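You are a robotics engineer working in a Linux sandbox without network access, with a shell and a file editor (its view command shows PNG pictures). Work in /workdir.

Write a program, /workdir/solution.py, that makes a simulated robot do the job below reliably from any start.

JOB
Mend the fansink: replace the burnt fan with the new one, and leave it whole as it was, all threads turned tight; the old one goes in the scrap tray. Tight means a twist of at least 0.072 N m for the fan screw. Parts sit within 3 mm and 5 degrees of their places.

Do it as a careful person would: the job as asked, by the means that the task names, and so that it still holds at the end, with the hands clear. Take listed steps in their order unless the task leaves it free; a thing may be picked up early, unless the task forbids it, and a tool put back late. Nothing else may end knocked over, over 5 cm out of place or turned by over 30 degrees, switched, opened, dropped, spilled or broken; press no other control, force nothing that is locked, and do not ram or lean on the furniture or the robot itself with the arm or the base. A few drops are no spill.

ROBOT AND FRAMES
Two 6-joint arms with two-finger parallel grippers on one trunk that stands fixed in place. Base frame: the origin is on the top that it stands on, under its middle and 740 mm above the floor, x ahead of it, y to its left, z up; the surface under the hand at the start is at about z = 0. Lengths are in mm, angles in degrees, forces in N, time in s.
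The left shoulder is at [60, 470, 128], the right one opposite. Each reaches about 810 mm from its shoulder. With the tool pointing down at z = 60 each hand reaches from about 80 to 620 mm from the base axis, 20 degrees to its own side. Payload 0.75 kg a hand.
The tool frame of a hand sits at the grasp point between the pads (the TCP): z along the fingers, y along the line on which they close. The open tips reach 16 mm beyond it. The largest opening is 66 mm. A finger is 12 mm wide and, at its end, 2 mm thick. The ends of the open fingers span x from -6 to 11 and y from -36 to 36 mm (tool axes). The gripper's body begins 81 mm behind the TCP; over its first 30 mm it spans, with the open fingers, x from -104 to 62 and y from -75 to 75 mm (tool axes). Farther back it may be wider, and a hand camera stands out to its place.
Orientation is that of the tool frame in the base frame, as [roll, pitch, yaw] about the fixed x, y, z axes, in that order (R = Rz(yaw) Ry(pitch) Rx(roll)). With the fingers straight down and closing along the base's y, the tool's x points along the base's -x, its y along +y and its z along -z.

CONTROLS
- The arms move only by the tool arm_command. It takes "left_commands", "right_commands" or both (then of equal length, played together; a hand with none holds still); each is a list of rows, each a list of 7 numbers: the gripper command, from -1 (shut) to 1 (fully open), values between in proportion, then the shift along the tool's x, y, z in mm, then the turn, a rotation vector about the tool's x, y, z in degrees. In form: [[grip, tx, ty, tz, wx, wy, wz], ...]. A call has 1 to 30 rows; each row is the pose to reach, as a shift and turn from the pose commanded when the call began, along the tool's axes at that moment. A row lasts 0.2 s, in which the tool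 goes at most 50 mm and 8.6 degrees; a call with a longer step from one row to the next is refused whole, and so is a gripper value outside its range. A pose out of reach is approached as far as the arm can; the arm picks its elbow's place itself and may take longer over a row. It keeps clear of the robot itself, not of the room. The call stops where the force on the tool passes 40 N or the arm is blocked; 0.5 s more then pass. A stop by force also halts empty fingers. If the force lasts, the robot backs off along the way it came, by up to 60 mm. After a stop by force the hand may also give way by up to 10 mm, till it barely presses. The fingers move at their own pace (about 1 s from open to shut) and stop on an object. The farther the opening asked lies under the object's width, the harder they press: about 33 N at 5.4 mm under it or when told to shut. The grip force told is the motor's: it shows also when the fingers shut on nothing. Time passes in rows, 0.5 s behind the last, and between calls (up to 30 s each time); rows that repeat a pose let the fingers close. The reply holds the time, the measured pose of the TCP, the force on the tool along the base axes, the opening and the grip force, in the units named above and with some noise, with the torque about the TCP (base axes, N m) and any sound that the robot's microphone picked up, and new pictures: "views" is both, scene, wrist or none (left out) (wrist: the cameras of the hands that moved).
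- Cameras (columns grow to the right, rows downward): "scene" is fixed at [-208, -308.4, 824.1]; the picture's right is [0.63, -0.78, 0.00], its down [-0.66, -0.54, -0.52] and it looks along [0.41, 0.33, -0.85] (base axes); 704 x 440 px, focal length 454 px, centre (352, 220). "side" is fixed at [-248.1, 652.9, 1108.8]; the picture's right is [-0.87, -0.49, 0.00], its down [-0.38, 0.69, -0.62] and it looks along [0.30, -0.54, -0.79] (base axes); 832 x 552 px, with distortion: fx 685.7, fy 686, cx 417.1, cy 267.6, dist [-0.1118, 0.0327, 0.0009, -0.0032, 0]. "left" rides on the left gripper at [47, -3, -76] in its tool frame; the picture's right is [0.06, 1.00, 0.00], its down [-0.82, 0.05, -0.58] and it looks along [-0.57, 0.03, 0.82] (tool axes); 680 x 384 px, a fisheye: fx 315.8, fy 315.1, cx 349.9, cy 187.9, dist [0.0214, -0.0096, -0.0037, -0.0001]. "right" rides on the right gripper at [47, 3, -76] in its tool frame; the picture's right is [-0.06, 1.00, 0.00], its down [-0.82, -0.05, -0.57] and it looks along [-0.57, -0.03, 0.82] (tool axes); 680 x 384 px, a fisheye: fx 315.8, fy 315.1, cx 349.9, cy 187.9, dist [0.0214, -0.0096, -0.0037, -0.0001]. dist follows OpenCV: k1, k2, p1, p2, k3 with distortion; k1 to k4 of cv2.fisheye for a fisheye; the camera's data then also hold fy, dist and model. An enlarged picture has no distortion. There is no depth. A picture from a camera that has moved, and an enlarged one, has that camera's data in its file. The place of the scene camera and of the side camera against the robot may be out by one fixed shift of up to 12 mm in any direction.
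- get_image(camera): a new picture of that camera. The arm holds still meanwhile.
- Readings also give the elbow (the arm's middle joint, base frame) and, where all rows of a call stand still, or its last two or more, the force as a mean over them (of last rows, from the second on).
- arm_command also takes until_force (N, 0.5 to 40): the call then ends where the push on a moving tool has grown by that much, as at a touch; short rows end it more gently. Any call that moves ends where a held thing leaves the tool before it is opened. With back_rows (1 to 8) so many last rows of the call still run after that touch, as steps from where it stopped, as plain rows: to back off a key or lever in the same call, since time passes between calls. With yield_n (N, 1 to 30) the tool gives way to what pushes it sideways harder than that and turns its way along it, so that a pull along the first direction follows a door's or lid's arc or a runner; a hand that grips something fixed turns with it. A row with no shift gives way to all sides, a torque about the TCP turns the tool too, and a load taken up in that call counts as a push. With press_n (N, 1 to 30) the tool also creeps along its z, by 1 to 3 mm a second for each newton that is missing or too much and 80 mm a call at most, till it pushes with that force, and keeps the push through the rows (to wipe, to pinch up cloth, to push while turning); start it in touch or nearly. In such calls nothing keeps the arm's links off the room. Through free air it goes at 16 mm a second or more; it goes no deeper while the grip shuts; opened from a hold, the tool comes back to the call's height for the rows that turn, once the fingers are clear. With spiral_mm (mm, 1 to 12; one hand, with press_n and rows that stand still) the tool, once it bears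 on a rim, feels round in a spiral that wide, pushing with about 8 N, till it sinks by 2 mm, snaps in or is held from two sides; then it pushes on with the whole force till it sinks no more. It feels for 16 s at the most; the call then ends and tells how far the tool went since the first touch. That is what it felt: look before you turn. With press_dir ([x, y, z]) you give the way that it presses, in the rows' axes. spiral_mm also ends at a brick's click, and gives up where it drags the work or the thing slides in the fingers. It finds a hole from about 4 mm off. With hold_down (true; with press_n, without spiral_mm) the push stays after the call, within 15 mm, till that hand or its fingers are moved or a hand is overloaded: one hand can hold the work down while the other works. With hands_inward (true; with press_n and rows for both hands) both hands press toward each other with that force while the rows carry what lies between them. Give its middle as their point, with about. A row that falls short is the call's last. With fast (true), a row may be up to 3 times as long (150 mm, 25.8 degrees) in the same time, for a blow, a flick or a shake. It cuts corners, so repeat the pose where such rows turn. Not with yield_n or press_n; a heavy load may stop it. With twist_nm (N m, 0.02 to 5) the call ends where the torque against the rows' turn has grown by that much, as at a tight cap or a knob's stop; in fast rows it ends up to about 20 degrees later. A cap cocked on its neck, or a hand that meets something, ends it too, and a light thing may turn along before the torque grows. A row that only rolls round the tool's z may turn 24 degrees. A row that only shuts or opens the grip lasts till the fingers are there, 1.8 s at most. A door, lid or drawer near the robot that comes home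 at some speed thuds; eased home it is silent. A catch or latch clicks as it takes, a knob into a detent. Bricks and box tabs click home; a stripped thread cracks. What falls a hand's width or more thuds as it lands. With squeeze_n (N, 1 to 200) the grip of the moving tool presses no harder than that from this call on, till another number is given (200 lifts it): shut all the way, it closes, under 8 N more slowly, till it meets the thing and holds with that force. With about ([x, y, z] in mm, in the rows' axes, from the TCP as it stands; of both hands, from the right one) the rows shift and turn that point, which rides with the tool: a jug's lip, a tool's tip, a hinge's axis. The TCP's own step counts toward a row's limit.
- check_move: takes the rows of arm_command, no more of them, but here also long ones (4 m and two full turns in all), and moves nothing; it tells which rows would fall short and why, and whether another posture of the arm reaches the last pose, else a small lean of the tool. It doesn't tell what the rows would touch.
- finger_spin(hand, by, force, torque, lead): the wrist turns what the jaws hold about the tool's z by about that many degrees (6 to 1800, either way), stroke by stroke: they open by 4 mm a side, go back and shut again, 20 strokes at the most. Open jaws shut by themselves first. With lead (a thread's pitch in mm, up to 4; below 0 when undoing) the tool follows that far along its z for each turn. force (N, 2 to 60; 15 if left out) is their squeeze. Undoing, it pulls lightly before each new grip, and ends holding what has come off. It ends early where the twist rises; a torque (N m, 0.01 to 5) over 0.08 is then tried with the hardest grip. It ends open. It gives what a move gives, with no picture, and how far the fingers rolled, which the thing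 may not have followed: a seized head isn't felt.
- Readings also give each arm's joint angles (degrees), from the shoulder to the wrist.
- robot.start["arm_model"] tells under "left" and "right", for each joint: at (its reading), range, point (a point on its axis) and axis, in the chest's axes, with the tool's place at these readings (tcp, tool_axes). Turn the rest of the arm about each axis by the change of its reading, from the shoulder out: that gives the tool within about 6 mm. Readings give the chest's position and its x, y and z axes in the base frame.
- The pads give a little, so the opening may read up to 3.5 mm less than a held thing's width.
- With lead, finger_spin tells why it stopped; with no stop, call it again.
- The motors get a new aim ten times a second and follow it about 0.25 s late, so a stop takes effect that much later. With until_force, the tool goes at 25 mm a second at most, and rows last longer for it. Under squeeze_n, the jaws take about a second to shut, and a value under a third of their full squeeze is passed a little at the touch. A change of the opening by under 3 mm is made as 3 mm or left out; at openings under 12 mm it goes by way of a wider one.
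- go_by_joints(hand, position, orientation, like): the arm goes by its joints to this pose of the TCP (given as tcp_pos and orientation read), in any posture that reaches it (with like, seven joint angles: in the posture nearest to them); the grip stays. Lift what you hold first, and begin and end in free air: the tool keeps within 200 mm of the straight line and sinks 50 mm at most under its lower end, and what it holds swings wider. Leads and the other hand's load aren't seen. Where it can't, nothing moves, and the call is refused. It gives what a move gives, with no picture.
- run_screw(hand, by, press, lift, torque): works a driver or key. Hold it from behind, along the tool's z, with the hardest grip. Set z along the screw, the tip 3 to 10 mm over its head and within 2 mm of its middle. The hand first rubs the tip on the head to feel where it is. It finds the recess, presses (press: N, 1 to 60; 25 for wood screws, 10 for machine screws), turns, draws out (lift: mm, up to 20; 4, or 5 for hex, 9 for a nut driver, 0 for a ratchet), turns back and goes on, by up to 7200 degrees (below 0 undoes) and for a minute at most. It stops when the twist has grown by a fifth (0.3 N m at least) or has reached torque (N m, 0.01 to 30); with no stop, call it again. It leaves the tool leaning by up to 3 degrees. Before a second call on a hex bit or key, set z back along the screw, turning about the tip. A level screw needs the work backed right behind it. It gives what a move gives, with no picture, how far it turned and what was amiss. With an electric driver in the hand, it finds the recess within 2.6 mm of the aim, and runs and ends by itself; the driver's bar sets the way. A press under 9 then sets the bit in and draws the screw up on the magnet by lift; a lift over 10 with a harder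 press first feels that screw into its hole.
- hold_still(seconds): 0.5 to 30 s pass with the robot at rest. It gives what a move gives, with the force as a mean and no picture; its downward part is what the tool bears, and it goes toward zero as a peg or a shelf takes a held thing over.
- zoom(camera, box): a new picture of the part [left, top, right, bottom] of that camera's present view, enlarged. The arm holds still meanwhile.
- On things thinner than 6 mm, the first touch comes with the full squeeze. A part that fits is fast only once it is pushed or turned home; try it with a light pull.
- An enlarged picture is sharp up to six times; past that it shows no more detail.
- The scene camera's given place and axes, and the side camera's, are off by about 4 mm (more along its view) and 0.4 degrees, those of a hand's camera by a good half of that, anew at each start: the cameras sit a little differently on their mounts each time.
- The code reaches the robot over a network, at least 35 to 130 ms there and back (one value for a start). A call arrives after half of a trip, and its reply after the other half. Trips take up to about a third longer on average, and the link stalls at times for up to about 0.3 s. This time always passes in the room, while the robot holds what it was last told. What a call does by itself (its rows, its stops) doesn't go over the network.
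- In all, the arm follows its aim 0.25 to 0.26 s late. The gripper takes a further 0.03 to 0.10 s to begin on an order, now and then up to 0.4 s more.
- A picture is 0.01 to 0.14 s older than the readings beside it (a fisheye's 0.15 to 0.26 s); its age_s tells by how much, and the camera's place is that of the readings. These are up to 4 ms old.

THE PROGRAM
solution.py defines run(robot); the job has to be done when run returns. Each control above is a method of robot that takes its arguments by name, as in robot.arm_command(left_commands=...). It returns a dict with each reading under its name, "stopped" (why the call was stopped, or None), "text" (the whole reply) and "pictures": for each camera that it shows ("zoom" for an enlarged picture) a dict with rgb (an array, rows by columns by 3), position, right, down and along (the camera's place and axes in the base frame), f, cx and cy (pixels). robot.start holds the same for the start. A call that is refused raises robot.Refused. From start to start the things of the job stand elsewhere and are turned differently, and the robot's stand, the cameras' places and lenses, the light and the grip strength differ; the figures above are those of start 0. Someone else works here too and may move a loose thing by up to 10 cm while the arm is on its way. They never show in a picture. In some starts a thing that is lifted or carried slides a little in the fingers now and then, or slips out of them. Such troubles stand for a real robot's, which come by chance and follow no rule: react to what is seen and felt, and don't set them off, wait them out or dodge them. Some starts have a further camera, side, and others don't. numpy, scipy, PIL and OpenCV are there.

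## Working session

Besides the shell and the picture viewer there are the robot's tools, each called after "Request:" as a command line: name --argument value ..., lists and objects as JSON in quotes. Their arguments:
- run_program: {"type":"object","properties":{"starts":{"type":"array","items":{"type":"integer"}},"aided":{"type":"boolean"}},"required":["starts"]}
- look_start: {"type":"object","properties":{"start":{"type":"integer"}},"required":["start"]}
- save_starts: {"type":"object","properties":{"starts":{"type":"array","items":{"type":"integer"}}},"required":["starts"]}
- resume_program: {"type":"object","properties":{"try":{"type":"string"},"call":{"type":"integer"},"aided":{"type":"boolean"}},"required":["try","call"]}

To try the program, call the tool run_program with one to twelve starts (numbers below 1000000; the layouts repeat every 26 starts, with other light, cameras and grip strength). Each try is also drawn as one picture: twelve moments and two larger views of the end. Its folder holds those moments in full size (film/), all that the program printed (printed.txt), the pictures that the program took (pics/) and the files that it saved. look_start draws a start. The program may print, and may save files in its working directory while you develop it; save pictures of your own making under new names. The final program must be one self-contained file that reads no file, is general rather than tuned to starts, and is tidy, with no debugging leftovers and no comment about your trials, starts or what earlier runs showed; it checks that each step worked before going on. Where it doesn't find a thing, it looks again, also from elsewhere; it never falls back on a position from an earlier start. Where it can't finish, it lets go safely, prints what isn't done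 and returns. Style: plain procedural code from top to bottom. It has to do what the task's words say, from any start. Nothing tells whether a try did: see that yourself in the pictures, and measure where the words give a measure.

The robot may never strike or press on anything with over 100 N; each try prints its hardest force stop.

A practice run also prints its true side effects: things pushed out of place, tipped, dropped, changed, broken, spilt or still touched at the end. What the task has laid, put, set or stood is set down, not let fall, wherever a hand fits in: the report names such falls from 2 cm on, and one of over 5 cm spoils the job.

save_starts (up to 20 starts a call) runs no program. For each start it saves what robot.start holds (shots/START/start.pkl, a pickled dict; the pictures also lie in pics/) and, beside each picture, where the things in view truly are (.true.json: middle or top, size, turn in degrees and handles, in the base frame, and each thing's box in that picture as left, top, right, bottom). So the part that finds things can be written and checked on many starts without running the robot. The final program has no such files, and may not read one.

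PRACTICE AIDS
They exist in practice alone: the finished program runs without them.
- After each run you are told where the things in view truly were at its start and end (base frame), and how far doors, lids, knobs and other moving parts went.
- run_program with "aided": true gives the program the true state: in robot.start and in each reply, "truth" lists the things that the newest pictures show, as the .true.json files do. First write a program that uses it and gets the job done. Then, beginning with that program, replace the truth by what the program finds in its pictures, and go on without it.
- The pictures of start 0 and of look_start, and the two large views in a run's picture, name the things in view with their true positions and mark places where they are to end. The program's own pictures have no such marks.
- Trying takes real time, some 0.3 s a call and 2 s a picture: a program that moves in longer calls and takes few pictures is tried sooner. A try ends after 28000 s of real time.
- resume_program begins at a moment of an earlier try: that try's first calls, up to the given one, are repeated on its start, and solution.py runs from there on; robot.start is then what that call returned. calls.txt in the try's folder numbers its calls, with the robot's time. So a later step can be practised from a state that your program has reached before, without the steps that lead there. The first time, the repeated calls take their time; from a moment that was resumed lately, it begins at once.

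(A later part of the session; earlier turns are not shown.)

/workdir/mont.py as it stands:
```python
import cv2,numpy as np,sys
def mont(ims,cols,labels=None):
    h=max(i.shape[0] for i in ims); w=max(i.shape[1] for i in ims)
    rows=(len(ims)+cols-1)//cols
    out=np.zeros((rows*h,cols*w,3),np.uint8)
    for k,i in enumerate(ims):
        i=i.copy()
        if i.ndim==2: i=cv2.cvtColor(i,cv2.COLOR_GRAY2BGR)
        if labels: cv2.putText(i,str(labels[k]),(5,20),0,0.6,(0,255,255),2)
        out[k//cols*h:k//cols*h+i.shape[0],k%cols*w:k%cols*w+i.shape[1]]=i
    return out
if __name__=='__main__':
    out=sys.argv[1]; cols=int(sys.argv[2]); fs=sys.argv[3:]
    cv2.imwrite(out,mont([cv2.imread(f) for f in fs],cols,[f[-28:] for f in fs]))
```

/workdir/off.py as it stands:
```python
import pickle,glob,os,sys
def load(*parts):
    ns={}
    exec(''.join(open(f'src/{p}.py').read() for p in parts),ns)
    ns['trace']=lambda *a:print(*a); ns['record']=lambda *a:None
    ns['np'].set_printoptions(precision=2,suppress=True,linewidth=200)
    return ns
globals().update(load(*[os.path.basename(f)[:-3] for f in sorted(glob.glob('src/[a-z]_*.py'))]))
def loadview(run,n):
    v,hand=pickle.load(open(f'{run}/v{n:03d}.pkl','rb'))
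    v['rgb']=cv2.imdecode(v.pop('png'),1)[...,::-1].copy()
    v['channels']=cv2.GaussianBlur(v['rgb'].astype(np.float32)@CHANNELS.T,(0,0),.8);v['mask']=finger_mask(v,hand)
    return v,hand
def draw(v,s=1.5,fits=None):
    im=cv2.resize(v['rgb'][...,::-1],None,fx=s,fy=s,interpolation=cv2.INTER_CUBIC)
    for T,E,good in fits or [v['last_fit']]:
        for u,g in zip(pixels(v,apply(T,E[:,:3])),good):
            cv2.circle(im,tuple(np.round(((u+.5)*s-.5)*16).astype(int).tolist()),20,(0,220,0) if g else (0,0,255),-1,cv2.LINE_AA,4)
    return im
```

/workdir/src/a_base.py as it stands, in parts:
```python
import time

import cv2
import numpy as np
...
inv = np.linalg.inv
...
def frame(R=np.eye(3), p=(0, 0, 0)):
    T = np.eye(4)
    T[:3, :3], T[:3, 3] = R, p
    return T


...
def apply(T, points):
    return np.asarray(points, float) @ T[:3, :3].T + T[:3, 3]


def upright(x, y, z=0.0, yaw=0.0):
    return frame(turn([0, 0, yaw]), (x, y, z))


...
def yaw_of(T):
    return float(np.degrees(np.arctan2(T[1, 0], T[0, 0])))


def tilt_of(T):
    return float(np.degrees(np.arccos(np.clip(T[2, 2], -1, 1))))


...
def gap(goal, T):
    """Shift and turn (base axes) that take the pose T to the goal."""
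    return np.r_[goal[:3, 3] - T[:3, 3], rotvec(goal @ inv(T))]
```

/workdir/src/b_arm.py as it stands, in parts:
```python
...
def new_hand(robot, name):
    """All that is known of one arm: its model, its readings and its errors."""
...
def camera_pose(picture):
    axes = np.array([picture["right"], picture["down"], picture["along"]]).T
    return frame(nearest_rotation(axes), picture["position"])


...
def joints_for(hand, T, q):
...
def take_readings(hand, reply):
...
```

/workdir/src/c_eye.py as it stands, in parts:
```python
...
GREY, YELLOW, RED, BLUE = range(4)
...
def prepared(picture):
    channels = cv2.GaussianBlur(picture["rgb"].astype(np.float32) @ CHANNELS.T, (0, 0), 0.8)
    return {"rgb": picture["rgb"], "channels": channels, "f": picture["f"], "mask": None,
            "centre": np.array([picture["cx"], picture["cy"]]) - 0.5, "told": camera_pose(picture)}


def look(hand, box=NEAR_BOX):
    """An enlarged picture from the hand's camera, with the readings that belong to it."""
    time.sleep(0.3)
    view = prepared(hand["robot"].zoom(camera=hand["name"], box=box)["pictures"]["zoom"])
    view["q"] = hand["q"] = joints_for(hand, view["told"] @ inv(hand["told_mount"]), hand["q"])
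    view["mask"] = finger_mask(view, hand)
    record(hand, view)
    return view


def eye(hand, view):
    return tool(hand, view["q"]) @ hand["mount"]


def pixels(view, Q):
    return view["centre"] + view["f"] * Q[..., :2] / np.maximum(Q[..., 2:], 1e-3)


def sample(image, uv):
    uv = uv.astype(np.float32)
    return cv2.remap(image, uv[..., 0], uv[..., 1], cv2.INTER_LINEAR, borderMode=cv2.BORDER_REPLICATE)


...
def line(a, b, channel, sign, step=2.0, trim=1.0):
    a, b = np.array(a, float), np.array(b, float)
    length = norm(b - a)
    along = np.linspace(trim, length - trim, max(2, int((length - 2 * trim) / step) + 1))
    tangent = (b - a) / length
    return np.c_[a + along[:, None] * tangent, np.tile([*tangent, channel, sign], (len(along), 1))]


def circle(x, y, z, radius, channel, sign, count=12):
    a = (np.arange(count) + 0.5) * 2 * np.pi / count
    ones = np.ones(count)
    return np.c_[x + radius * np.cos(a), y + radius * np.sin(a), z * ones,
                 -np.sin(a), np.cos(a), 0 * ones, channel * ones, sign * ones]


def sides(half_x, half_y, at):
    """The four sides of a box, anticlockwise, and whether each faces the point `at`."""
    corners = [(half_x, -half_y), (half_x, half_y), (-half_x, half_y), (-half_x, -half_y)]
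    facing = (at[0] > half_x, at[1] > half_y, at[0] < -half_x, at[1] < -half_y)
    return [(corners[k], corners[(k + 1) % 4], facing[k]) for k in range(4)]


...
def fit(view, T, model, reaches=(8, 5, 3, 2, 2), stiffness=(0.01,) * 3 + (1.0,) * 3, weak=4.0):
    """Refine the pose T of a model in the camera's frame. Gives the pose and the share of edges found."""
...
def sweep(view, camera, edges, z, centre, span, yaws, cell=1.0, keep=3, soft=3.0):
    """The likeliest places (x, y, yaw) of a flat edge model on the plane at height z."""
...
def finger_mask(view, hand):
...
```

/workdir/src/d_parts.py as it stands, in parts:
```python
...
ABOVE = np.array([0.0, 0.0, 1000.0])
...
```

```bash
cd /workdir; cat runs/016*/log.txt | grep -v -e settle -e ^look| cut -c1-220; grep -c settle runs/016*/log.txt
```

```text
mount right 0.99 [ 48.8    3.7  -78.56] [ 1.49  0.33 -1.98 -0.04  0.03  0.23]
survey [0.875] [92.64  3.8   6.29] -2.38
mount right 1.0 [ 48.72   3.87 -78.74] [ 1.4   0.51 -2.15 -0.01  0.07  0.29]
jig 0.89 [99.21 -2.7   1.78] -4.0 3.23
locate 0.83 [-2.14 -2.68 -0.02  0.22 -0.35  0.03] tip in jig [ 24.25 -26.87  88.12]
locate 0.82 [ 0.4  -0.35 -0.47  0.1   0.1   0.02] tip in jig [ 24.23 -24.07  78.61]
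locate 0.76 [ 0.24 -0.09  0.09 -0.01  0.01 -0.01] tip in jig [ 24.17 -24.07  71.61]
stroke 0 tip [ 25.61 -25.19  71.51] w 7.6 21.8 F [0.4 2.2 7.3] Tz 0.0 [([135.0, -24.0, 54.0], 63.0, 0)] None
   back tip [ 25.39 -24.    71.52] [([135.0, -24.0, 54.0], 63.0, 0)] None
stroke 1 tip [ 25.59 -25.41  71.69] w 7.6 21.7 F [0.6 1.6 6.2] Tz -0.01 [([135.0, -24.0, 55.0], -131.0, 0)] None
   back tip [ 25.95 -23.54  71.81] [([135.0, -24.0, 55.0], -130.0, 0)] None
locate 0.81 [-0.2  -0.11 -0.16  0.03  0.08 -0.16] tip in jig [ 23.3  -24.76  71.77]
stroke 2 tip [ 25.23 -25.28  71.57] w 7.6 22.1 F [-1.  -4.4  3.1] Tz 0.03 [([134.0, -24.0, 55.0], 29.0, 0)] None
   back tip [ 25.24 -24.87  71.58] [([134.0, -24.0, 55.0], 29.0, 0)] None
stroke 3 tip [ 25.31 -24.65  72.06] w 7.6 22.0 F [-1.   1.2  2.5] Tz -0.04 [([134.0, -24.0, 55.0], -164.0, 0)] None
   back tip [ 25.12 -24.88  72.06] [([134.0, -24.0, 55.0], -164.0, 0)] None
locate 0.79 [ 0.45 -0.04 -0.02  0.13  0.06  0.1 ] tip in jig [ 24.1  -24.39  72.28]
stroke 4 tip [ 25.58 -25.27  72.45] w 7.8 22.3 F [0.4 0.7 4.6] Tz 0.04 [([134.0, -24.0, 56.0], 2.0, 0)] None
   back tip [ 24.61 -24.37  72.22] [([134.0, -24.0, 56.0], 2.0, 0)] None
stroke 5 tip [ 26.08 -25.47  72.35] w 7.6 22.4 F [ 1.1 -1.5  1.7] Tz 0.04 [([135.0, -24.0, 56.0], 168.0, 0)] None
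   back tip [ 24.02 -24.24  72.13] [([135.0, -24.0, 56.0], 168.0, 0)] None
locate 0.8 [-0.53 -0.21  0.3   0.01 -0.34  0.05] tip in jig [ 22.68 -24.09  72.68]
stroke 6 tip [ 25.71 -26.28  72.95] w 7.6 22.2 F [-0.9 -4.6  1.1] Tz 0.02 [([135.0, -25.0, 56.0], -27.0, 0)] None
   back tip [ 25.89 -25.61  73.35] [([135.0, -25.0, 56.0], -26.0, 0)] None
stroke 7 tip [ 25.8  -25.27  73.76] w 7.6 22.4 F [-0.3 -2.9  1.1] Tz -0.01 [([135.0, -25.0, 57.0], 141.0, 0)] None
   back tip [ 25.8  -25.51  73.55] [([135.0, -25.0, 57.0], 141.0, 0)] None
locate 0.7 [-0.32  0.63  0.06 -0.29 -0.06 -0.02] tip in jig [ 22.65 -23.72  72.89]
stroke 8 tip [ 24.89 -25.24  72.87] w 7.8 22.4 F [-0.4 -1.4  1.6] Tz 0.04 [([134.0, -24.0, 57.0], -53.0, 0)] None
   back tip [ 25.28 -24.57  72.88] [([134.0, -24.0, 57.0], -52.0, 0)] None
stroke 9 tip [ 24.85 -24.49  72.86] w 8.1 22.0 F [0.1 2.8 0.6] Tz 0.0 [([134.0, -24.0, 57.0], 109.0, 1)] None
   back tip [ 25.08 -24.68  72.78] [([134.0, -24.0, 57.0], 109.0, 0)] None
locate 0.81 [ 0.78  0.05 -0.32  0.08  0.41 -0.04] tip in jig [ 23.72 -24.6   73.07]
stroke 10 tip [ 25.57 -24.71  72.8 ] w 8.1 22.1 F [ 0.1 -6.7 -0.3] Tz 0.02 [([134.0, -24.0, 57.0], -74.0, 0)] None
   back tip [ 24.9  -23.14  72.8 ] [([134.0, -24.0, 57.0], -74.0, 0)] None
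stroke 11 tip [ 25.37 -25.28  72.49] w 8.1 21.8 F [1.5 2.7 5.1] Tz 0.04 [([134.0, -24.0, 57.0], 102.0, 0)] None
   back tip [ 23.74 -23.79  72.51] [([134.0, -24.0, 57.0], 103.0, 0)] None
locate 0.78 [ 0.17 -0.66 -0.01  0.2   0.11 -0.03] tip in jig [ 23.   -25.17  73.42]
stroke 12 tip [ 25.47 -24.5   73.49] w 7.6 22.1 F [-0.5 -2.6 -0.6] Tz -0.01 [([134.0, -24.0, 57.0], -79.0, 0)] None
   back tip [ 25.68 -24.07  73.6 ] [([134.0, -24.0, 57.0], -89.0, 0)] None
stroke 13 tip [ 25.88 -25.16  73.47] w 7.6 22.2 F [ 0.6 -3.1 -0.1] Tz 0.01 [([134.0, -24.0, 57.0], 78.0, 0)] None
   back tip [ 25.93 -24.07  73.47] [([134.0, -24.0, 57.0], 78.0, 0)] None
locate 0.77 [-0.09  0.02 -0.09  0.02 -0.06  0.07] tip in jig [ 22.63 -24.36  73.31]
stroke 14 tip [ 25.23 -25.56  73.35] w 7.6 21.9 F [-0.7 -3.1 -0.7] Tz 0.02 [([134.0, -25.0, 57.0], -116.0, 0)] None
   back tip [ 25.12 -25.46  73.54] [([134.0, -24.0, 57.0], -110.0, 0)] None
stroke 15 tip [ 25.3  -25.11  73.54] w 7.8 21.8 F [2.  8.9 2.5] Tz 0.03 [([135.0, -24.0, 58.0], 64.0, 1)] None
   back tip [ 24.18 -25.38  73.42] [([134.0, -24.0, 57.0], 65.0, 0)] None
locate 0.73 [-0.41  0.68  0.13 -0.07 -0.15  0.16] tip in jig [ 23.21 -24.54  73.86]
locate 0.87 [ 0.75  1.11  0.18 -0.15  0.46 -0.12] tip in jig [-25.17  26.34  86.09]
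locate 0.95 [ 0.63 -0.29 -0.29 -0.08 -0.45  0.05] tip in jig [-24.55  24.51  79.11]
locate 0.95 [ 0.08  0.03  0.12 -0.05 -0.01  0.02] tip in jig [-25.03  25.11  71.04]
stroke 0 tip [-23.73  24.15  70.72] w 7.6 21.8 F [-0.6  0.4 -0.3] Tz 0.04 [([85.0, 25.0, 54.0], 64.0, 0), ([134.0, -24.0, 57.0], 65.0, 0)] None
   back tip [-23.15  23.85  70.76] [([85.0, 25.0, 54.0], 64.0, 0), ([134.0, -24.0, 57.0], 65.0, 0)] None
stroke 1 tip [-23.72  24.93  71.54] w 7.6 21.3 F [0.7 1.7 1.6] Tz 0.02 [([85.0, 25.0, 55.0], -130.0, 0), ([134.0, -24.0, 57.0], 65.0, 0)] None
   back tip [-23.79  24.05  71.14] [([85.0, 25.0, 55.0], -130.0, 0), ([134.0, -24.0, 57.0], 65.0, 0)] None
locate 0.93 [ 0.36 -0.45 -0.06  0.32  0.23 -0.14] tip in jig [-24.81  24.04  72.28]
stroke 2 tip [-23.38  24.38  72.48] w 7.6 22.0 F [-0.3 -7.6 -0.2] Tz 0.05 [([85.0, 25.0, 55.0], 33.0, 0), ([134.0, -24.0, 57.0], 65.0, 0)] None
   back tip [-23.55  24.38  72.59] [([85.0, 25.0, 55.0], 33.0, 0), ([134.0, -24.0, 57.0], 65.0, 0)] None
stroke 3 tip [-23.35  23.83  72.98] w 7.6 21.6 F [ 0.3 -6.4 -0.4] Tz 0.01 [([85.0, 25.0, 55.0], -160.0, 0), ([134.0, -24.0, 57.0], 65.0, 0)] None
   back tip [-23.85  24.69  72.99] [([85.0, 25.0, 55.0], -160.0, 0), ([134.0, -24.0, 57.0], 65.0, 0)] None
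locate 0.93 [-0.13 -0.15  0.35  0.16  0.08 -0.  ] tip in jig [-25.32  24.41  73.09]
stroke 4 tip [-23.44  24.31  72.98] w 7.6 22.0 F [ 1.3 10.6  5.5] Tz -0.03 [([85.0, 25.0, 56.0], 5.0, 0), ([134.0, -24.0, 57.0], 65.0, 0)] None
   back tip [-24.45  23.08  71.75] [([85.0, 25.0, 56.0], 5.0, 0), ([134.0, -24.0, 57.0], 65.0, 0)] None
stroke 5 tip [-23.54  24.09  72.28] w 8.1 22.0 F [ 0.5 -1.9 -0.8] Tz -0.03 [([85.0, 24.0, 56.0], 170.0, 0), ([134.0, -25.0, 57.0], 66.0, 0)] None
   back tip [-24.22  22.45  71.86] [([85.0, 24.0, 56.0], 170.0, 0), ([134.0, -25.0, 57.0], 66.0, 0)] None
locate 0.92 [ 0.33  1.5   0.01 -0.95  0.12  0.01] tip in jig [-25.1   25.53  73.33]
stroke 6 tip [-23.36  24.88  73.45] w 7.6 22.1 F [-0.3 -5.3  1.7] Tz 0.02 [([85.0, 25.0, 56.0], -26.0, 0), ([134.0, -24.0, 57.0], 66.0, 0)] None
   back tip [-24.53  25.86  73.58] [([85.0, 25.0, 56.0], -26.0, 0), ([134.0, -24.0, 57.0], 66.0, 0)] None
stroke 7 tip [-23.53  24.99  73.87] w 7.6 21.5 F [ 0.  -2.8  2.1] Tz 0.05 [([85.0, 25.0, 57.0], 142.0, 0), ([134.0, -24.0, 58.0], 67.0, 0)] None
   back tip [-23.64  26.63  73.89] [([85.0, 25.0, 57.0], 142.0, 0), ([134.0, -24.0, 57.0], 67.0, 0)] None
locate 0.89 [-0.06 -1.6   0.31  1.01  0.09 -0.04] tip in jig [-25.4   23.78  73.28]
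stroke 8 tip [-23.39  23.51  74.9 ] w 7.8 21.9 F [ 0.6 -0.5 -0.9] Tz 0.04 [([85.0, 24.0, 58.0], -52.0, 0), ([134.0, -25.0, 57.0], 68.0, 0)] None
   back tip [-23.77  23.3   75.3 ] [([85.0, 24.0, 57.0], -53.0, 0), ([134.0, -25.0, 57.0], 68.0, 0)] None
stroke 9 tip [-23.42  23.64  75.48] w 7.6 21.9 F [ 1.1 -1.8  0.1] Tz 0.01 [([85.0, 25.0, 57.0], 113.0, 1), ([134.0, -25.0, 57.0], 68.0, 0)] None
   back tip [-23.77  23.41  75.8 ] [([85.0, 25.0, 57.0], 113.0, 0), ([134.0, -25.0, 57.0], 68.0, 0)] None
locate 0.97 [-0.    1.13 -0.41 -0.51 -0.06  0.03] tip in jig [-25.57  26.02  73.73]
stroke 10 tip [-23.55  23.27  73.33] w 8.1 21.4 F [-0.3 -9.4 -0.6] Tz 0.03 [([85.0, 24.0, 57.0], -79.0, 2), ([134.0, -25.0, 57.0], 68.0, 0)] None
   back tip [-24.02  22.5   73.23] [([85.0, 24.0, 57.0], -78.0, 0), ([134.0, -25.0, 57.0], 68.0, 0)] None
stroke 11 tip [-23.31  25.32  73.23] w 8.1 22.3 F [0.8 5.8 1.9] Tz 0.0 [([85.0, 23.0, 58.0], 78.0, 1), ([134.0, -25.0, 57.0], 69.0, 0)] None
   back tip [-23.65  24.54  73.05] [([85.0, 24.0, 57.0], 79.0, 0), ([134.0, -25.0, 57.0], 69.0, 0)] None
locate 0.9 [-0.    0.13 -0.6  -0.23  0.08 -0.02] tip in jig [-25.74  25.16  72.86]
stroke 12 tip [-23.41  24.12  72.73] w 7.8 22.6 F [ 1.7 14.6  4.1] Tz 0.0 [([85.0, 25.0, 57.0], -120.0, 1), ([134.0, -25.0, 57.0], 69.0, 0)] None
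   back tip [-23.59  23.11  72.82] [([85.0, 24.0, 57.0], -120.0, 0), ([134.0, -25.0, 57.0], 69.0, 0)] None
stroke 13 tip [-23.42  24.45  72.93] w 7.8 22.0 F [ 1.1 -0.4  0.4] Tz -0.05 [([86.0, 23.0, 58.0], 51.0, 1), ([134.0, -25.0, 57.0], 69.0, 0)] None
   back tip [-23.73  24.33  73.11] [([85.0, 24.0, 57.0], 60.0, 0), ([134.0, -25.0, 57.0], 71.0, 0)] None
locate 0.89 [-0.08  0.05  0.06 -0.01 -0.02  0.01] tip in jig [-25.95  24.89  73.7 ]
stroke 14 tip [-23.46  24.91  73.74] w 7.6 22.3 F [1.2 3.  1.3] Tz -0.01 [([85.0, 25.0, 57.0], -139.0, 1), ([134.0, -24.0, 57.0], 70.0, 0)] None
   back tip [-26.6   25.29  73.9 ] [([85.0, 25.0, 57.0], -139.0, 0), ([134.0, -24.0, 57.0], 70.0, 0)] None
stroke 15 tip [-23.59  25.23  74.12] w 7.6 22.1 F [ 1.4 -3.3  0.3] Tz -0.01 [([85.0, 25.0, 57.0], 23.0, 1), ([134.0, -24.0, 57.0], 71.0, 0)] None
   back tip [-26.98  24.87  74.31] [([85.0, 25.0, 57.0], 21.0, 0), ([134.0, -24.0, 57.0], 71.0, 0)] None
locate 0.91 [ 0.14 -1.55  0.57  0.88 -0.07  0.02] tip in jig [-27.62  24.19  75.37]
locate 0.84 [-0.18  0.62 -0.12 -0.46 -0.    0.04] tip in jig [ -0.14   0.75 109.84]
118
```

```bash
cd /workdir; sed -n '/stroke 5 /,/stroke 9 /p' runs/016*/log.txt | head -40 | cut -c1-170; python3 - <<'E'
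from off import *
import mont
ims=[]
ns=[6,10,14,20,25,29,33,39]
for n in ns:
    v,h=pickle.load(open(f'runs/016_start8/v{n:03d}.pkl','rb'));ims.append(cv2.resize(cv2.imdecode(v['png'],1),None,fx=.7,fy=.7));print(v['f'],v['centre'],ims[-1].shape)
cv2.imwrite('w/a.png',mont.mont(ims,4,ns))
E
```

```text
stroke 5 tip [ 26.08 -25.47  72.35] w 7.6 22.4 F [ 1.1 -1.5  1.7] Tz 0.04 [([135.0, -24.0, 56.0], 168.0, 0)] None
   back tip [ 24.02 -24.24  72.13] [([135.0, -24.0, 56.0], 168.0, 0)] None
  settle right 0 [ 0.46 -0.29  0.37] [-0.46 -0.09 -0.23] [ 0.14  0.15 -0.07  0.02 -0.11 -0.24]
  settle right 1 [ 0.35 -0.28  0.36] [-0.41 -0.06  0.68] [-0.05  0.01 -0.19 -0.15  0.32 -0.24]
look 11 right tip [120.59 -28.11  72.38] facing 99.39 w 15.6
locate 0.8 [-0.53 -0.21  0.3   0.01 -0.34  0.05] tip in jig [ 22.68 -24.09  72.68]
look 12 right tip [120.15 -28.32  72.68] facing 99.45 w 15.6
stroke 6 tip [ 25.71 -26.28  72.95] w 7.6 22.2 F [-0.9 -4.6  1.1] Tz 0.02 [([135.0, -25.0, 56.0], -27.0, 0)] None
   back tip [ 25.89 -25.61  73.35] [([135.0, -25.0, 56.0], -26.0, 0)] None
stroke 7 tip [ 25.8  -25.27  73.76] w 7.6 22.4 F [-0.3 -2.9  1.1] Tz -0.01 [([135.0, -25.0, 57.0], 141.0, 0)] None
   back tip [ 25.8  -25.51  73.55] [([135.0, -25.0, 57.0], 141.0, 0)] None
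  settle right 0 [-1.22  1.1  -0.55] [-0.11  0.32  0.65] [-0.05  0.01 -0.19 -0.15  0.32 -0.24]
  settle right 1 [-0.13 -0.56 -0.42] [-0.51  0.27  0.73] [ 0.11  0.4  -0.01  0.15 -0.12 -0.24]
  settle right 2 [ 0.56 -0.7  -0.22] [-0.51  0.27  0.63] [-0.11  0.23  0.06  0.07  0.33 -0.24]
  settle right 3 [ 0.61 -0.16 -0.1 ] [-0.44  0.15 -0.27] [-0.13  0.22 -0.07 -0.07  0.3   0.17]
  settle right 4 [ 0.58 -0.6  -0.02] [-0.56  0.24 -0.28] [-0.22  0.24 -0.14  0.1   0.16  0.18]
  settle right 5 [ 0.57 -0.48  0.18] [-0.46  0.25 -0.27] [-0.23  0.12 -0.07  0.13  0.3   0.18]
  settle right 6 [ 0.71  0.49 -0.02] [-0.25  0.19 -0.26] [-0.21  0.14 -0.19  0.11  0.19  0.21]
  settle right 7 [ 1.46 -0.36  0.23] [-0.41 -0.04 -0.27] [-0.2   0.21 -0.15 -0.03 -0.11  0.24]
  settle right 8 [ 1.46 -0.36  0.33] [-0.41 -0.04 -0.27] [-0.27  0.1  -0.22 -0.22  0.32  0.23]
  settle right 9 [ 1.26 -0.25  0.33] [-0.41 -0.04 -0.27] [-0.24  0.08 -0.26 -0.22  0.34  0.24]
  settle right 10 [ 1.16 -0.24  0.43] [-0.41 -0.04 -0.27] [-0.22  0.08 -0.25 -0.21  0.32  0.24]
  settle right 11 [ 1.17 -0.14  0.43] [-0.41 -0.04 -0.27] [-0.22  0.07 -0.3  -0.2   0.35  0.24]
  settle right 12 [ 1.17 -0.14  0.53] [-0.41 -0.04 -0.28] [-0.21  0.07 -0.3  -0.2   0.33  0.24]
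  settle right 13 [0.46 0.02 0.42] [-0.31 -0.03 -0.27] [-0.14 -0.01 -0.21 -0.16  0.21  0.24]
look 13 right tip [120.46 -28.5   72.82] facing 100.26 w 16.6
locate 0.7 [-0.32  0.63  0.06 -0.29 -0.06 -0.02] tip in jig [ 22.65 -23.72  72.89]
look 14 right tip [120.16 -27.95  72.89] facing 100.24 w 16.6
stroke 8 tip [ 24.89 -25.24  72.87] w 7.8 22.4 F [-0.4 -1.4  1.6] Tz 0.04 [([134.0, -24.0, 57.0], -53.0, 0)] None
   back tip [ 25.28 -24.57  72.88] [([134.0, -24.0, 57.0], -52.0, 0)] None
stroke 9 tip [ 24.85 -24.49  72.86] w 8.1 22.0 F [0.1 2.8 0.6] Tz 0.0 [([134.0, -24.0, 57.0], 109.0, 1)] None
stroke 5 tip [-23.54  24.09  72.28] w 8.1 22.0 F [ 0.5 -1.9 -0.8] Tz -0.03 [([85.0, 24.0, 56.0], 170.0, 0), ([134.0, -25.0, 57.0], 66.0, 0)] None
   back tip [-24.22  22.45  71.86] [([85.0, 24.0, 56.0], 170.0, 0), ([134.0, -25.0, 57.0], 66.0, 0)] None
  settle right 0 [-0.13  2.06  0.64] [-0.46 -0.08  0.16] [ 0.08  0.43  0.11 -0.02  0.26 -0.24]
  settle right 1 [-0.74  0.15  0.02] [-0.9   0.07  0.35] [ 0.15  0.4  -0.3  -0.04 -0.17 -0.15]
  settle right 2 [-0.96 -0.91 -0.06] [-1.18  0.02  0.14] [ 0.24  0.36 -0.26 -0.09  0.24 -0.06]
  settle right 3 [-0.77  0.14  0.21] [-0.9   0.16  0.15] [ 0.14  0.28 -0.24  0.01  0.31 -0.11]
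  settle right 4 [-0.19  1.19  0.03] [-0.68 -0.01  0.16] [ 0.16  0.37 -0.37  0.02  0.17 -0.11]
  settle right 5 [-0.09  1.08 -0.07] [-0.68 -0.01  0.16] [ 0.11  0.46 -0.3  -0.08 -0.33 -0.16]
  settle right 6 [-0.1   0.88 -0.17] [-0.68 -0.    0.16] [ 0.1   0.44 -0.24 -0.09 -0.34 -0.16]
2536.7 [338.2 404. ] (476, 476, 3)
2536.7 [338.2 404. ] (476, 476, 3)
2536.7 [338.2 404. ] (476, 476, 3)
2536.7 [338.2 404. ] (476, 476, 3)
2536.7 [338.2 404. ] (476, 476, 3)
2536.7 [338.2 404. ] (476, 476, 3)
2536.7 [338.2 404. ] (476, 476, 3)
2536.7 [338.2 404. ] (476, 476, 3)
```

View /workdir/w/a.png

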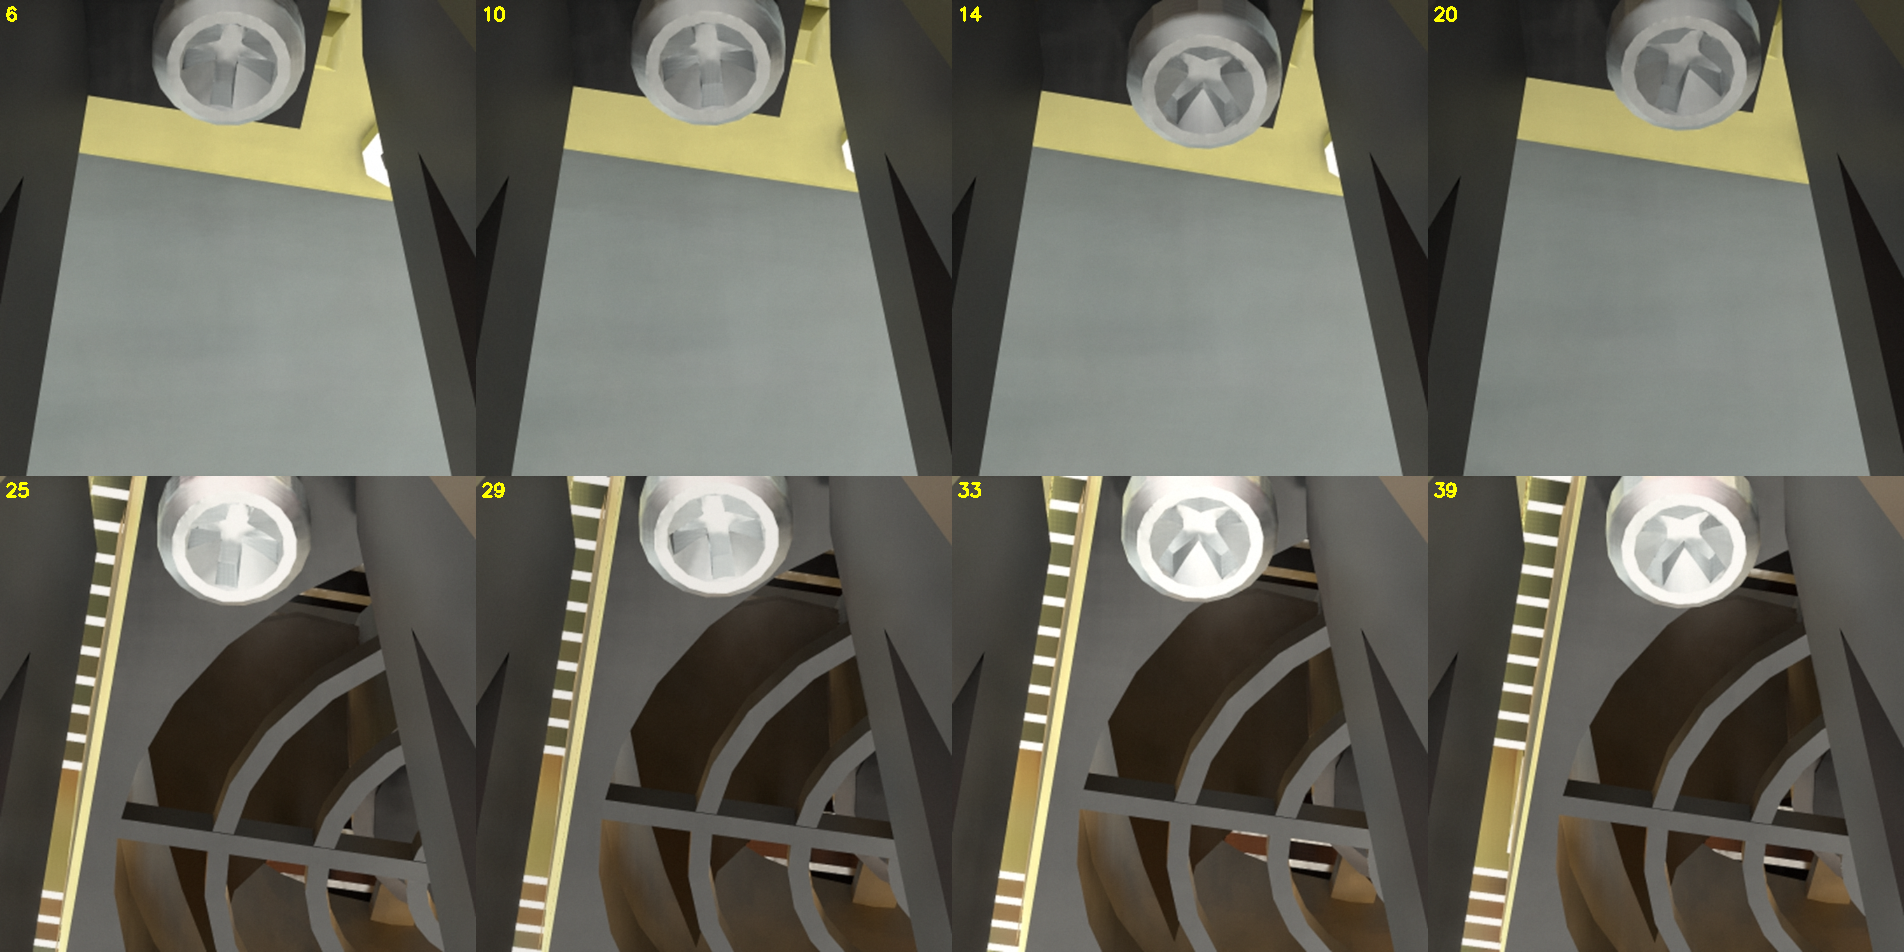

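```bash
cd /workdir; cat > t17.py <<'E'
from off import *
L=pickle.load(open('runs/007_start8/e2.pkl','rb'))
class R: start=pickle.load(open('shots/8/start.pkl','rb'))
H={h:new_hand(R,h) for h in('left','right')}
def read(st,n): return frame(Rotation.from_euler('xyz',st[n+'_orientation'],degrees=True).as_matrix(),st[n+'_tcp_pos'])
for n in H:
    print(n,H[n]['told_mount'][:3,3],gap(H[n]['home'],read(R.start,n)),R.start['arm_model'][n]['tcp'],R.start[n+'_tcp_pos'],R.start['chest position'])
for k in (0,1,2,3,4,5,6,7,8,9,13,14,15,16,35,36,37):
    n=L[k]['cam'];M=inv(read(L[k]['state'],n))@camera_pose(L[k]['pic']);print(k,n,gap(M,H[n]['told_mount']))
print(L[2]['pic']['position'],L[2]['pic']['right'])
E
python3 t17.py
```

```text
left [ 46.92  -2.89 -75.45] [-0.3   0.    0.1  -0.02 -0.02 -0.02] [308.0, 173.4, 156.9] [308.1, 173.4, 284.9] [-0.2, 0.0, 128.1]
right [ 47.32   3.36 -76.59] [ 0.1   0.3   0.1  -0.    0.05 -0.  ] [333.6, -121.0, 86.6] [333.3, -121.3, 214.6] [-0.2, 0.0, 128.1]
0 right [ 0.26 -0.25 -0.39 -0.06  0.    0.  ]
1 left [ 0.32  0.2  -0.33 -0.04  0.03 -0.05]
2 right [ 0.69 -0.64 -0.33 -0.07  0.03 -0.05]
3 right [ 0.57 -0.14 -0.11 -0.02  0.01 -0.08]
4 right [ 0.14  0.23 -0.16  0.03  0.01 -0.07]
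5 right [-0.51  0.52 -0.32  0.04  0.04 -0.06]
6 right [-0.89 -0.12 -0.29 -0.05  0.04  0.03]
7 right [-0.88 -0.8  -0.34 -0.02  0.03 -0.06]
8 right [-0.75 -1.1  -0.4  -0.07  0.06  0.01]
9 right [-0.45 -1.22 -0.34 -0.08  0.03  0.01]
13 right [ 0.24  0.01 -0.41 -0.04  0.01 -0.06]
14 right [ 0.16 -0.02 -0.3   0.02  0.01  0.01]
15 right [-0.05 -0.07 -0.41  0.01  0.   -0.03]
16 right [ 0.25 -0.04 -0.3   0.02 -0.05 -0.02]
35 left [-0.04  0.18 -0.    0.01 -0.01 -0.05]
36 left [ 0.31 -0.3  -0.47 -0.05  0.04 -0.09]
37 left [-0.12 -0.04 -0.13 -0.01  0.04 -0.04]
[ 89.   46.9 196.1] [0.89 0.45 0.01]
```

```bash
cd /workdir; python3 - <<'E'
s=open('src/c_eye.py').read()
s=s.replace('''    time.sleep(0.3)
    view = prepared(hand["robot"].zoom(camera=hand["name"], box=box)["pictures"]["zoom"])
    view["q"] = hand["q"] = joints_for(hand, view["told"] @ inv(hand["told_mount"]), hand["q"])
    view["mask"] = finger_mask(view, hand)
''','''    take_readings(hand, hand["robot"].hold_still(seconds=0.5))
    view = prepared(hand["robot"].zoom(camera=hand["name"], box=box)["pictures"]["zoom"])
    view["q"], view["mask"] = hand["q"], finger_mask(view, hand)
''')
open('src/c_eye.py','w').write(s)
s=open('src/a_base.py').read().replace("import time\n\n","")
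open('src/a_base.py','w').write(s)
E
cat > t18.py <<'E'
from off import *
import mont
L=pickle.load(open('runs/007_start8/e2.pkl','rb'))
_,R,jig=pickle.load(open('runs/016_start8/state.pkl','rb'))
def old(k,h):
    v=prepared(L[k]['pic']);st=dict(L[k]['state']);take_readings(h,st);v['q']=h['q'];v['mask']=finger_mask(v,h);return v
def m0(at):
    return np.vstack([line((*a,25),(*b,25),GREY,1,2.5,4) for a,b,f in sides(30,30,at)])
ims=[]
for k in (26,27,28):
    v=old(k,R);cam=eye(R,v)
    x,y,yaw=sweep(v,cam,m0(ABOVE),25,(75,-160),40,np.arange(-45,45,3.))[0]
    T,s=fit(v,inv(cam)@upright(x,y,0,yaw),m0,(12,8,5,3,2),(0.01,)*3+(100,100,1));W=cam@T;print(s,W[:3,3],yaw_of(W),tilt_of(W))
    g=np.arange(-34,34.01,.1);X,Y=np.meshgrid(g,g,indexing='ij')
    im=sample(v['rgb'][...,::-1].copy(),pixels(v,apply(T,np.dstack([X,Y,25+0*X]))))
    for r in (7,10,28): cv2.circle(im,(340,340),r*10,(0,0,255),1)
    for a in(-1,1):
        for b in(-1,1): cv2.circle(im,(340+245*a,340+245*b),26,(0,0,255),1)
    ims.append(im)
ims+=[L[k]['pic']['rgb'][...,::-1] for k in (27,28,38)]
cv2.imwrite('w/a.png',mont.mont(ims,3))
E
python3 t18.py
```

```text
1.0 [  69.4  -160.99   -0.7 ] -9.015710475638526 0.016326256931744533
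1.0 [  69.78 -161.9    -1.24] -9.041862908347982 0.044923592983214
0.9868421052631579 [  69.89 -161.68   -0.7 ] -9.138463876558637 0.024586329386489195
```

View /workdir/w/a.png

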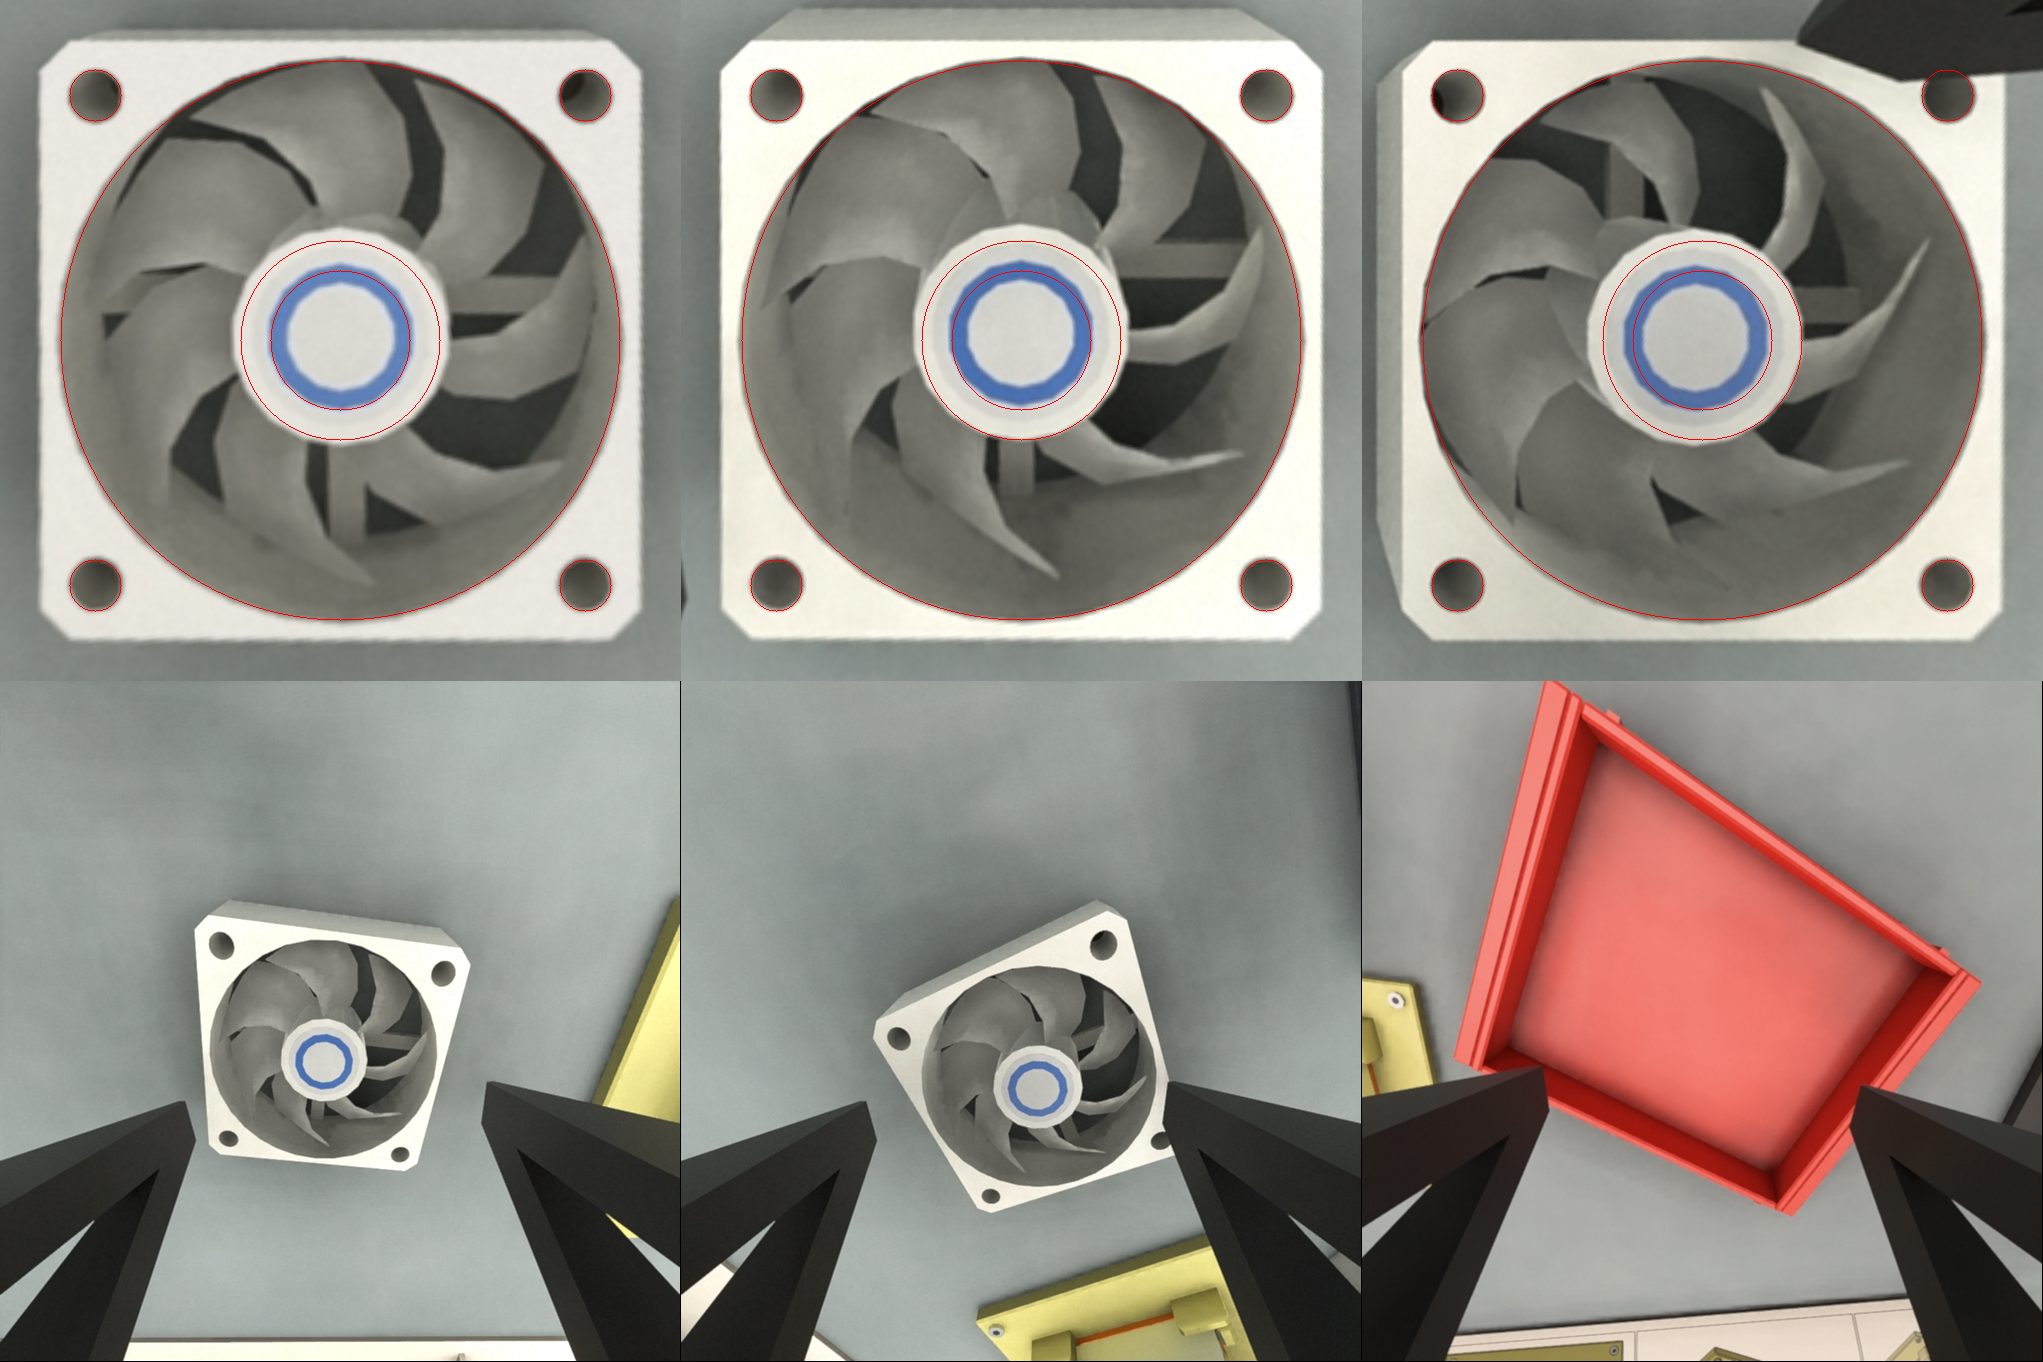

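```bash
cd /workdir; python3 -c "
import json
d=json.load(open('start0/pics/000_scene.true.json')) if __import__('os').path.exists('start0/pics/000_scene.true.json') else json.load(open('shots/0/pics/000_scene.true.json'))
for t in (d if isinstance(d,list) else d['things']): 
    if any(k in t['name'] for k in ('fan','tray','guard','sink')): print(t)
"; ls runs/00[3-6]_start8/pics | head -70
```

```text
{'name': 'server heat sink', 'centre': [110.0, -50.0, 39.0], 'size': [90.0, 66.0, 61.0], 'yaw': -90.0, 'tilt': 0, 'foot_top_z': [8.0, 69.0], 'box': [328, 223, 385, 276]}
{'name': 'new fan', 'centre': [69.0, -186.0, 13.0], 'size': [60.0, 60.0, 25.0], 'yaw': -91.0, 'tilt': 0, 'foot_top_z': [0.0, 25.0], 'box': [378, 286, 423, 333]}
{'name': 'finger guard', 'centre': [110.0, -50.0, 66.0], 'size': [60.0, 60.0, 7.0], 'yaw': -90.0, 'tilt': 0, 'foot_top_z': [63.0, 70.0], 'box': [334, 220, 379, 260]}
{'name': 'fan screw', 'centre': [85.0, -26.0, 54.0], 'size': [9.0, 9.0, 40.0], 'yaw': -90.0, 'tilt': 0, 'foot_top_z': [34.0, 74.0]}
{'name': 'fan screw', 'centre': [134.0, -75.0, 54.0], 'size': [9.0, 9.0, 40.0], 'yaw': -90.0, 'tilt': 0, 'foot_top_z': [34.0, 74.0]}
{'name': 'burnt fan', 'centre': [110.0, -50.0, 51.0], 'size': [60.0, 60.0, 25.0], 'yaw': -90.0, 'tilt': 0, 'foot_top_z': [38.0, 63.0], 'box': [335, 228, 378, 266]}
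{'name': 'scrap tray', 'top': [139.0, 225.0, 4.0], 'size': [148.0, 118.0], 'yaw': -114.0}
{'name': 'fansink leaflet', 'centre': [378.0, 196.0, 133.0], 'size': [420.0, 193.0, 265.0], 'yaw': -91.0, 'tilt': 0, 'foot_top_z': [0.0, 265.0], 'box': [257, 2, 453, 191]}
{'name': 'scrap tray', 'centre': [139.0, 225.0, 18.0], 'size': [176.0, 130.0, 35.0], 'yaw': -114.0, 'tilt': 0, 'foot_top_z': [0.0, 35.0], 'box': [225, 131, 310, 215]}
runs/003_start8/pics:
000_left.json
000_left.png
000_right.json
000_right.png
000_scene.json
000_scene.png
000_side.json
000_side.png
001_zoom.json
001_zoom.png

runs/004_start8/pics:
000_left.json
000_left.png
000_right.json
000_right.png
000_scene.json
000_scene.png
000_side.json
000_side.png
001_zoom.json
001_zoom.png
002_zoom.json
002_zoom.png
003_zoom.json
003_zoom.png
004_zoom.json
004_zoom.png
005_zoom.json
005_zoom.png
006_zoom.json
006_zoom.png
007_zoom.json
007_zoom.png

runs/005_start8/pics:
000_left.json
000_left.png
000_right.json
000_right.png
000_scene.json
000_scene.png
000_side.json
000_side.png

runs/006_start8/pics:
000_left.json
000_left.png
000_right.json
000_right.png
000_scene.json
000_scene.png
000_side.json
000_side.png
007_right.json
007_right.png
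008_scene.json
008_scene.png
009_side.json
009_side.png
012_right.json
012_right.png
013_zoom.json
013_zoom.png
014_zoom.json
014_zoom.png
050_right.json
050_right.png
052_zoom.json
```

```bash
cd /workdir; python3 mont.py w/a.png 3 runs/004_start8/pics/00[1-7]_zoom.png; python3 - <<'E'
import json,glob
for d in sorted(glob.glob('shots/*'),key=lambda s:int(s.split('/')[1])):
    T={}
    for f in glob.glob(d+'/pics/*.true.json'):
        j=json.load(open(f))
        for t in (j if isinstance(j,list) else j['things']):
            if 'centre' in t: T[t['name']]=t
    g=lambda n:(tuple(int(x) for x in T[n]['centre'][:2]),int(T[n]['yaw'])) if n in T else None
    print(d,g('server heat sink'),'fan',g('new fan'),'tray',g('scrap tray'),'leaf',g('fansink leaflet'),g('cold plate leaflet'))
E
```

```text
shots/0 ((110, -50), -90) fan ((69, -186), -91) tray ((139, 225), -114) leaf ((378, 196), -91) ((347, -264), 93)
shots/1 ((110, -50), -90) fan ((99, -233), 16) tray ((104, 216), -53) leaf ((363, 201), -97) ((346, -258), 90)
shots/2 ((110, 0), -90) fan ((107, -288), -47) tray ((96, 246), -92) leaf ((339, 281), -75) ((336, -210), 90)
shots/3 ((110, 0), -90) fan ((150, -161), 67) tray None leaf ((290, 296), -93) ((336, -210), 90)
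shots/4 ((110, 0), -90) fan ((127, -157), 129) tray ((81, 203), -89) leaf ((340, 294), -74) ((336, -210), 90)
shots/6 ((110, 0), -90) fan ((99, -296), 6) tray None leaf ((330, 289), -101) ((336, -210), 90)
shots/7 ((110, 0), -90) fan ((162, -193), -78) tray None leaf ((276, 320), -96) ((336, -210), 90)
shots/8 ((110, 0), -90) fan ((91, -159), -95) tray ((48, 204), -112) leaf ((347, 253), -75) ((342, -212), 91)
shots/9 ((110, 0), -90) fan ((127, -178), -139) tray ((8, 173), -80) leaf ((306, 337), -80) ((336, -210), 90)
shots/10 ((110, -50), -90) fan ((134, -285), -27) tray ((72, 170), -60) leaf ((303, 244), -94) ((349, -267), 93)
shots/11 ((110, 0), -90) fan ((114, -269), 38) tray ((60, 229), -112) leaf ((298, 258), -93) ((336, -210), 90)
shots/12 ((110, 0), -90) fan ((165, -188), 69) tray None leaf ((291, 347), -101) ((336, -210), 90)
shots/13 ((110, 0), -90) fan ((112, -232), -136) tray ((13, 253), -91) leaf ((338, 247), -80) ((336, -210), 90)
shots/16 ((110, 0), -90) fan ((134, -119), -91) tray ((30, 204), -91) leaf ((317, 307), -111) ((336, -210), 90)
shots/17 ((110, 0), -90) fan ((176, -150), -115) tray None leaf ((298, 317), -96) ((336, -210), 90)
shots/19 ((110, 0), -90) fan ((67, -248), -16) tray ((45, 205), -65) leaf ((316, 294), -74) ((336, -210), 90)
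shots/21 ((110, 0), -90) fan ((142, -141), -59) tray ((5, 248), -85) leaf ((340, 233), -88) ((336, -210), 90)
shots/22 ((110, 0), -90) fan ((124, -143), -119) tray None leaf ((306, 294), -84) ((336, -210), 90)
shots/23 ((110, 0), -90) fan ((153, -171), 82) tray ((52, 222), -128) leaf ((281, 286), -91) ((336, -210), 90)
shots/24 ((110, 0), -90) fan ((85, -207), -65) tray ((76, 191), -81) leaf ((352, 264), -85) ((336, -210), 90)
shots/25 ((110, 0), -90) fan ((161, -246), 130) tray ((129, 219), -84) leaf ((365, 296), -96) ((336, -210), 90)
shots/26 ((110, -50), -90) fan ((69, -186), -91) tray ((139, 225), -114) leaf ((378, 196), -91) ((347, -264), 92)
shots/31 ((110, 0), -90) fan ((117, -168), 112) tray ((59, 185), -97) leaf ((381, 242), -88) ((336, -210), 90)
```

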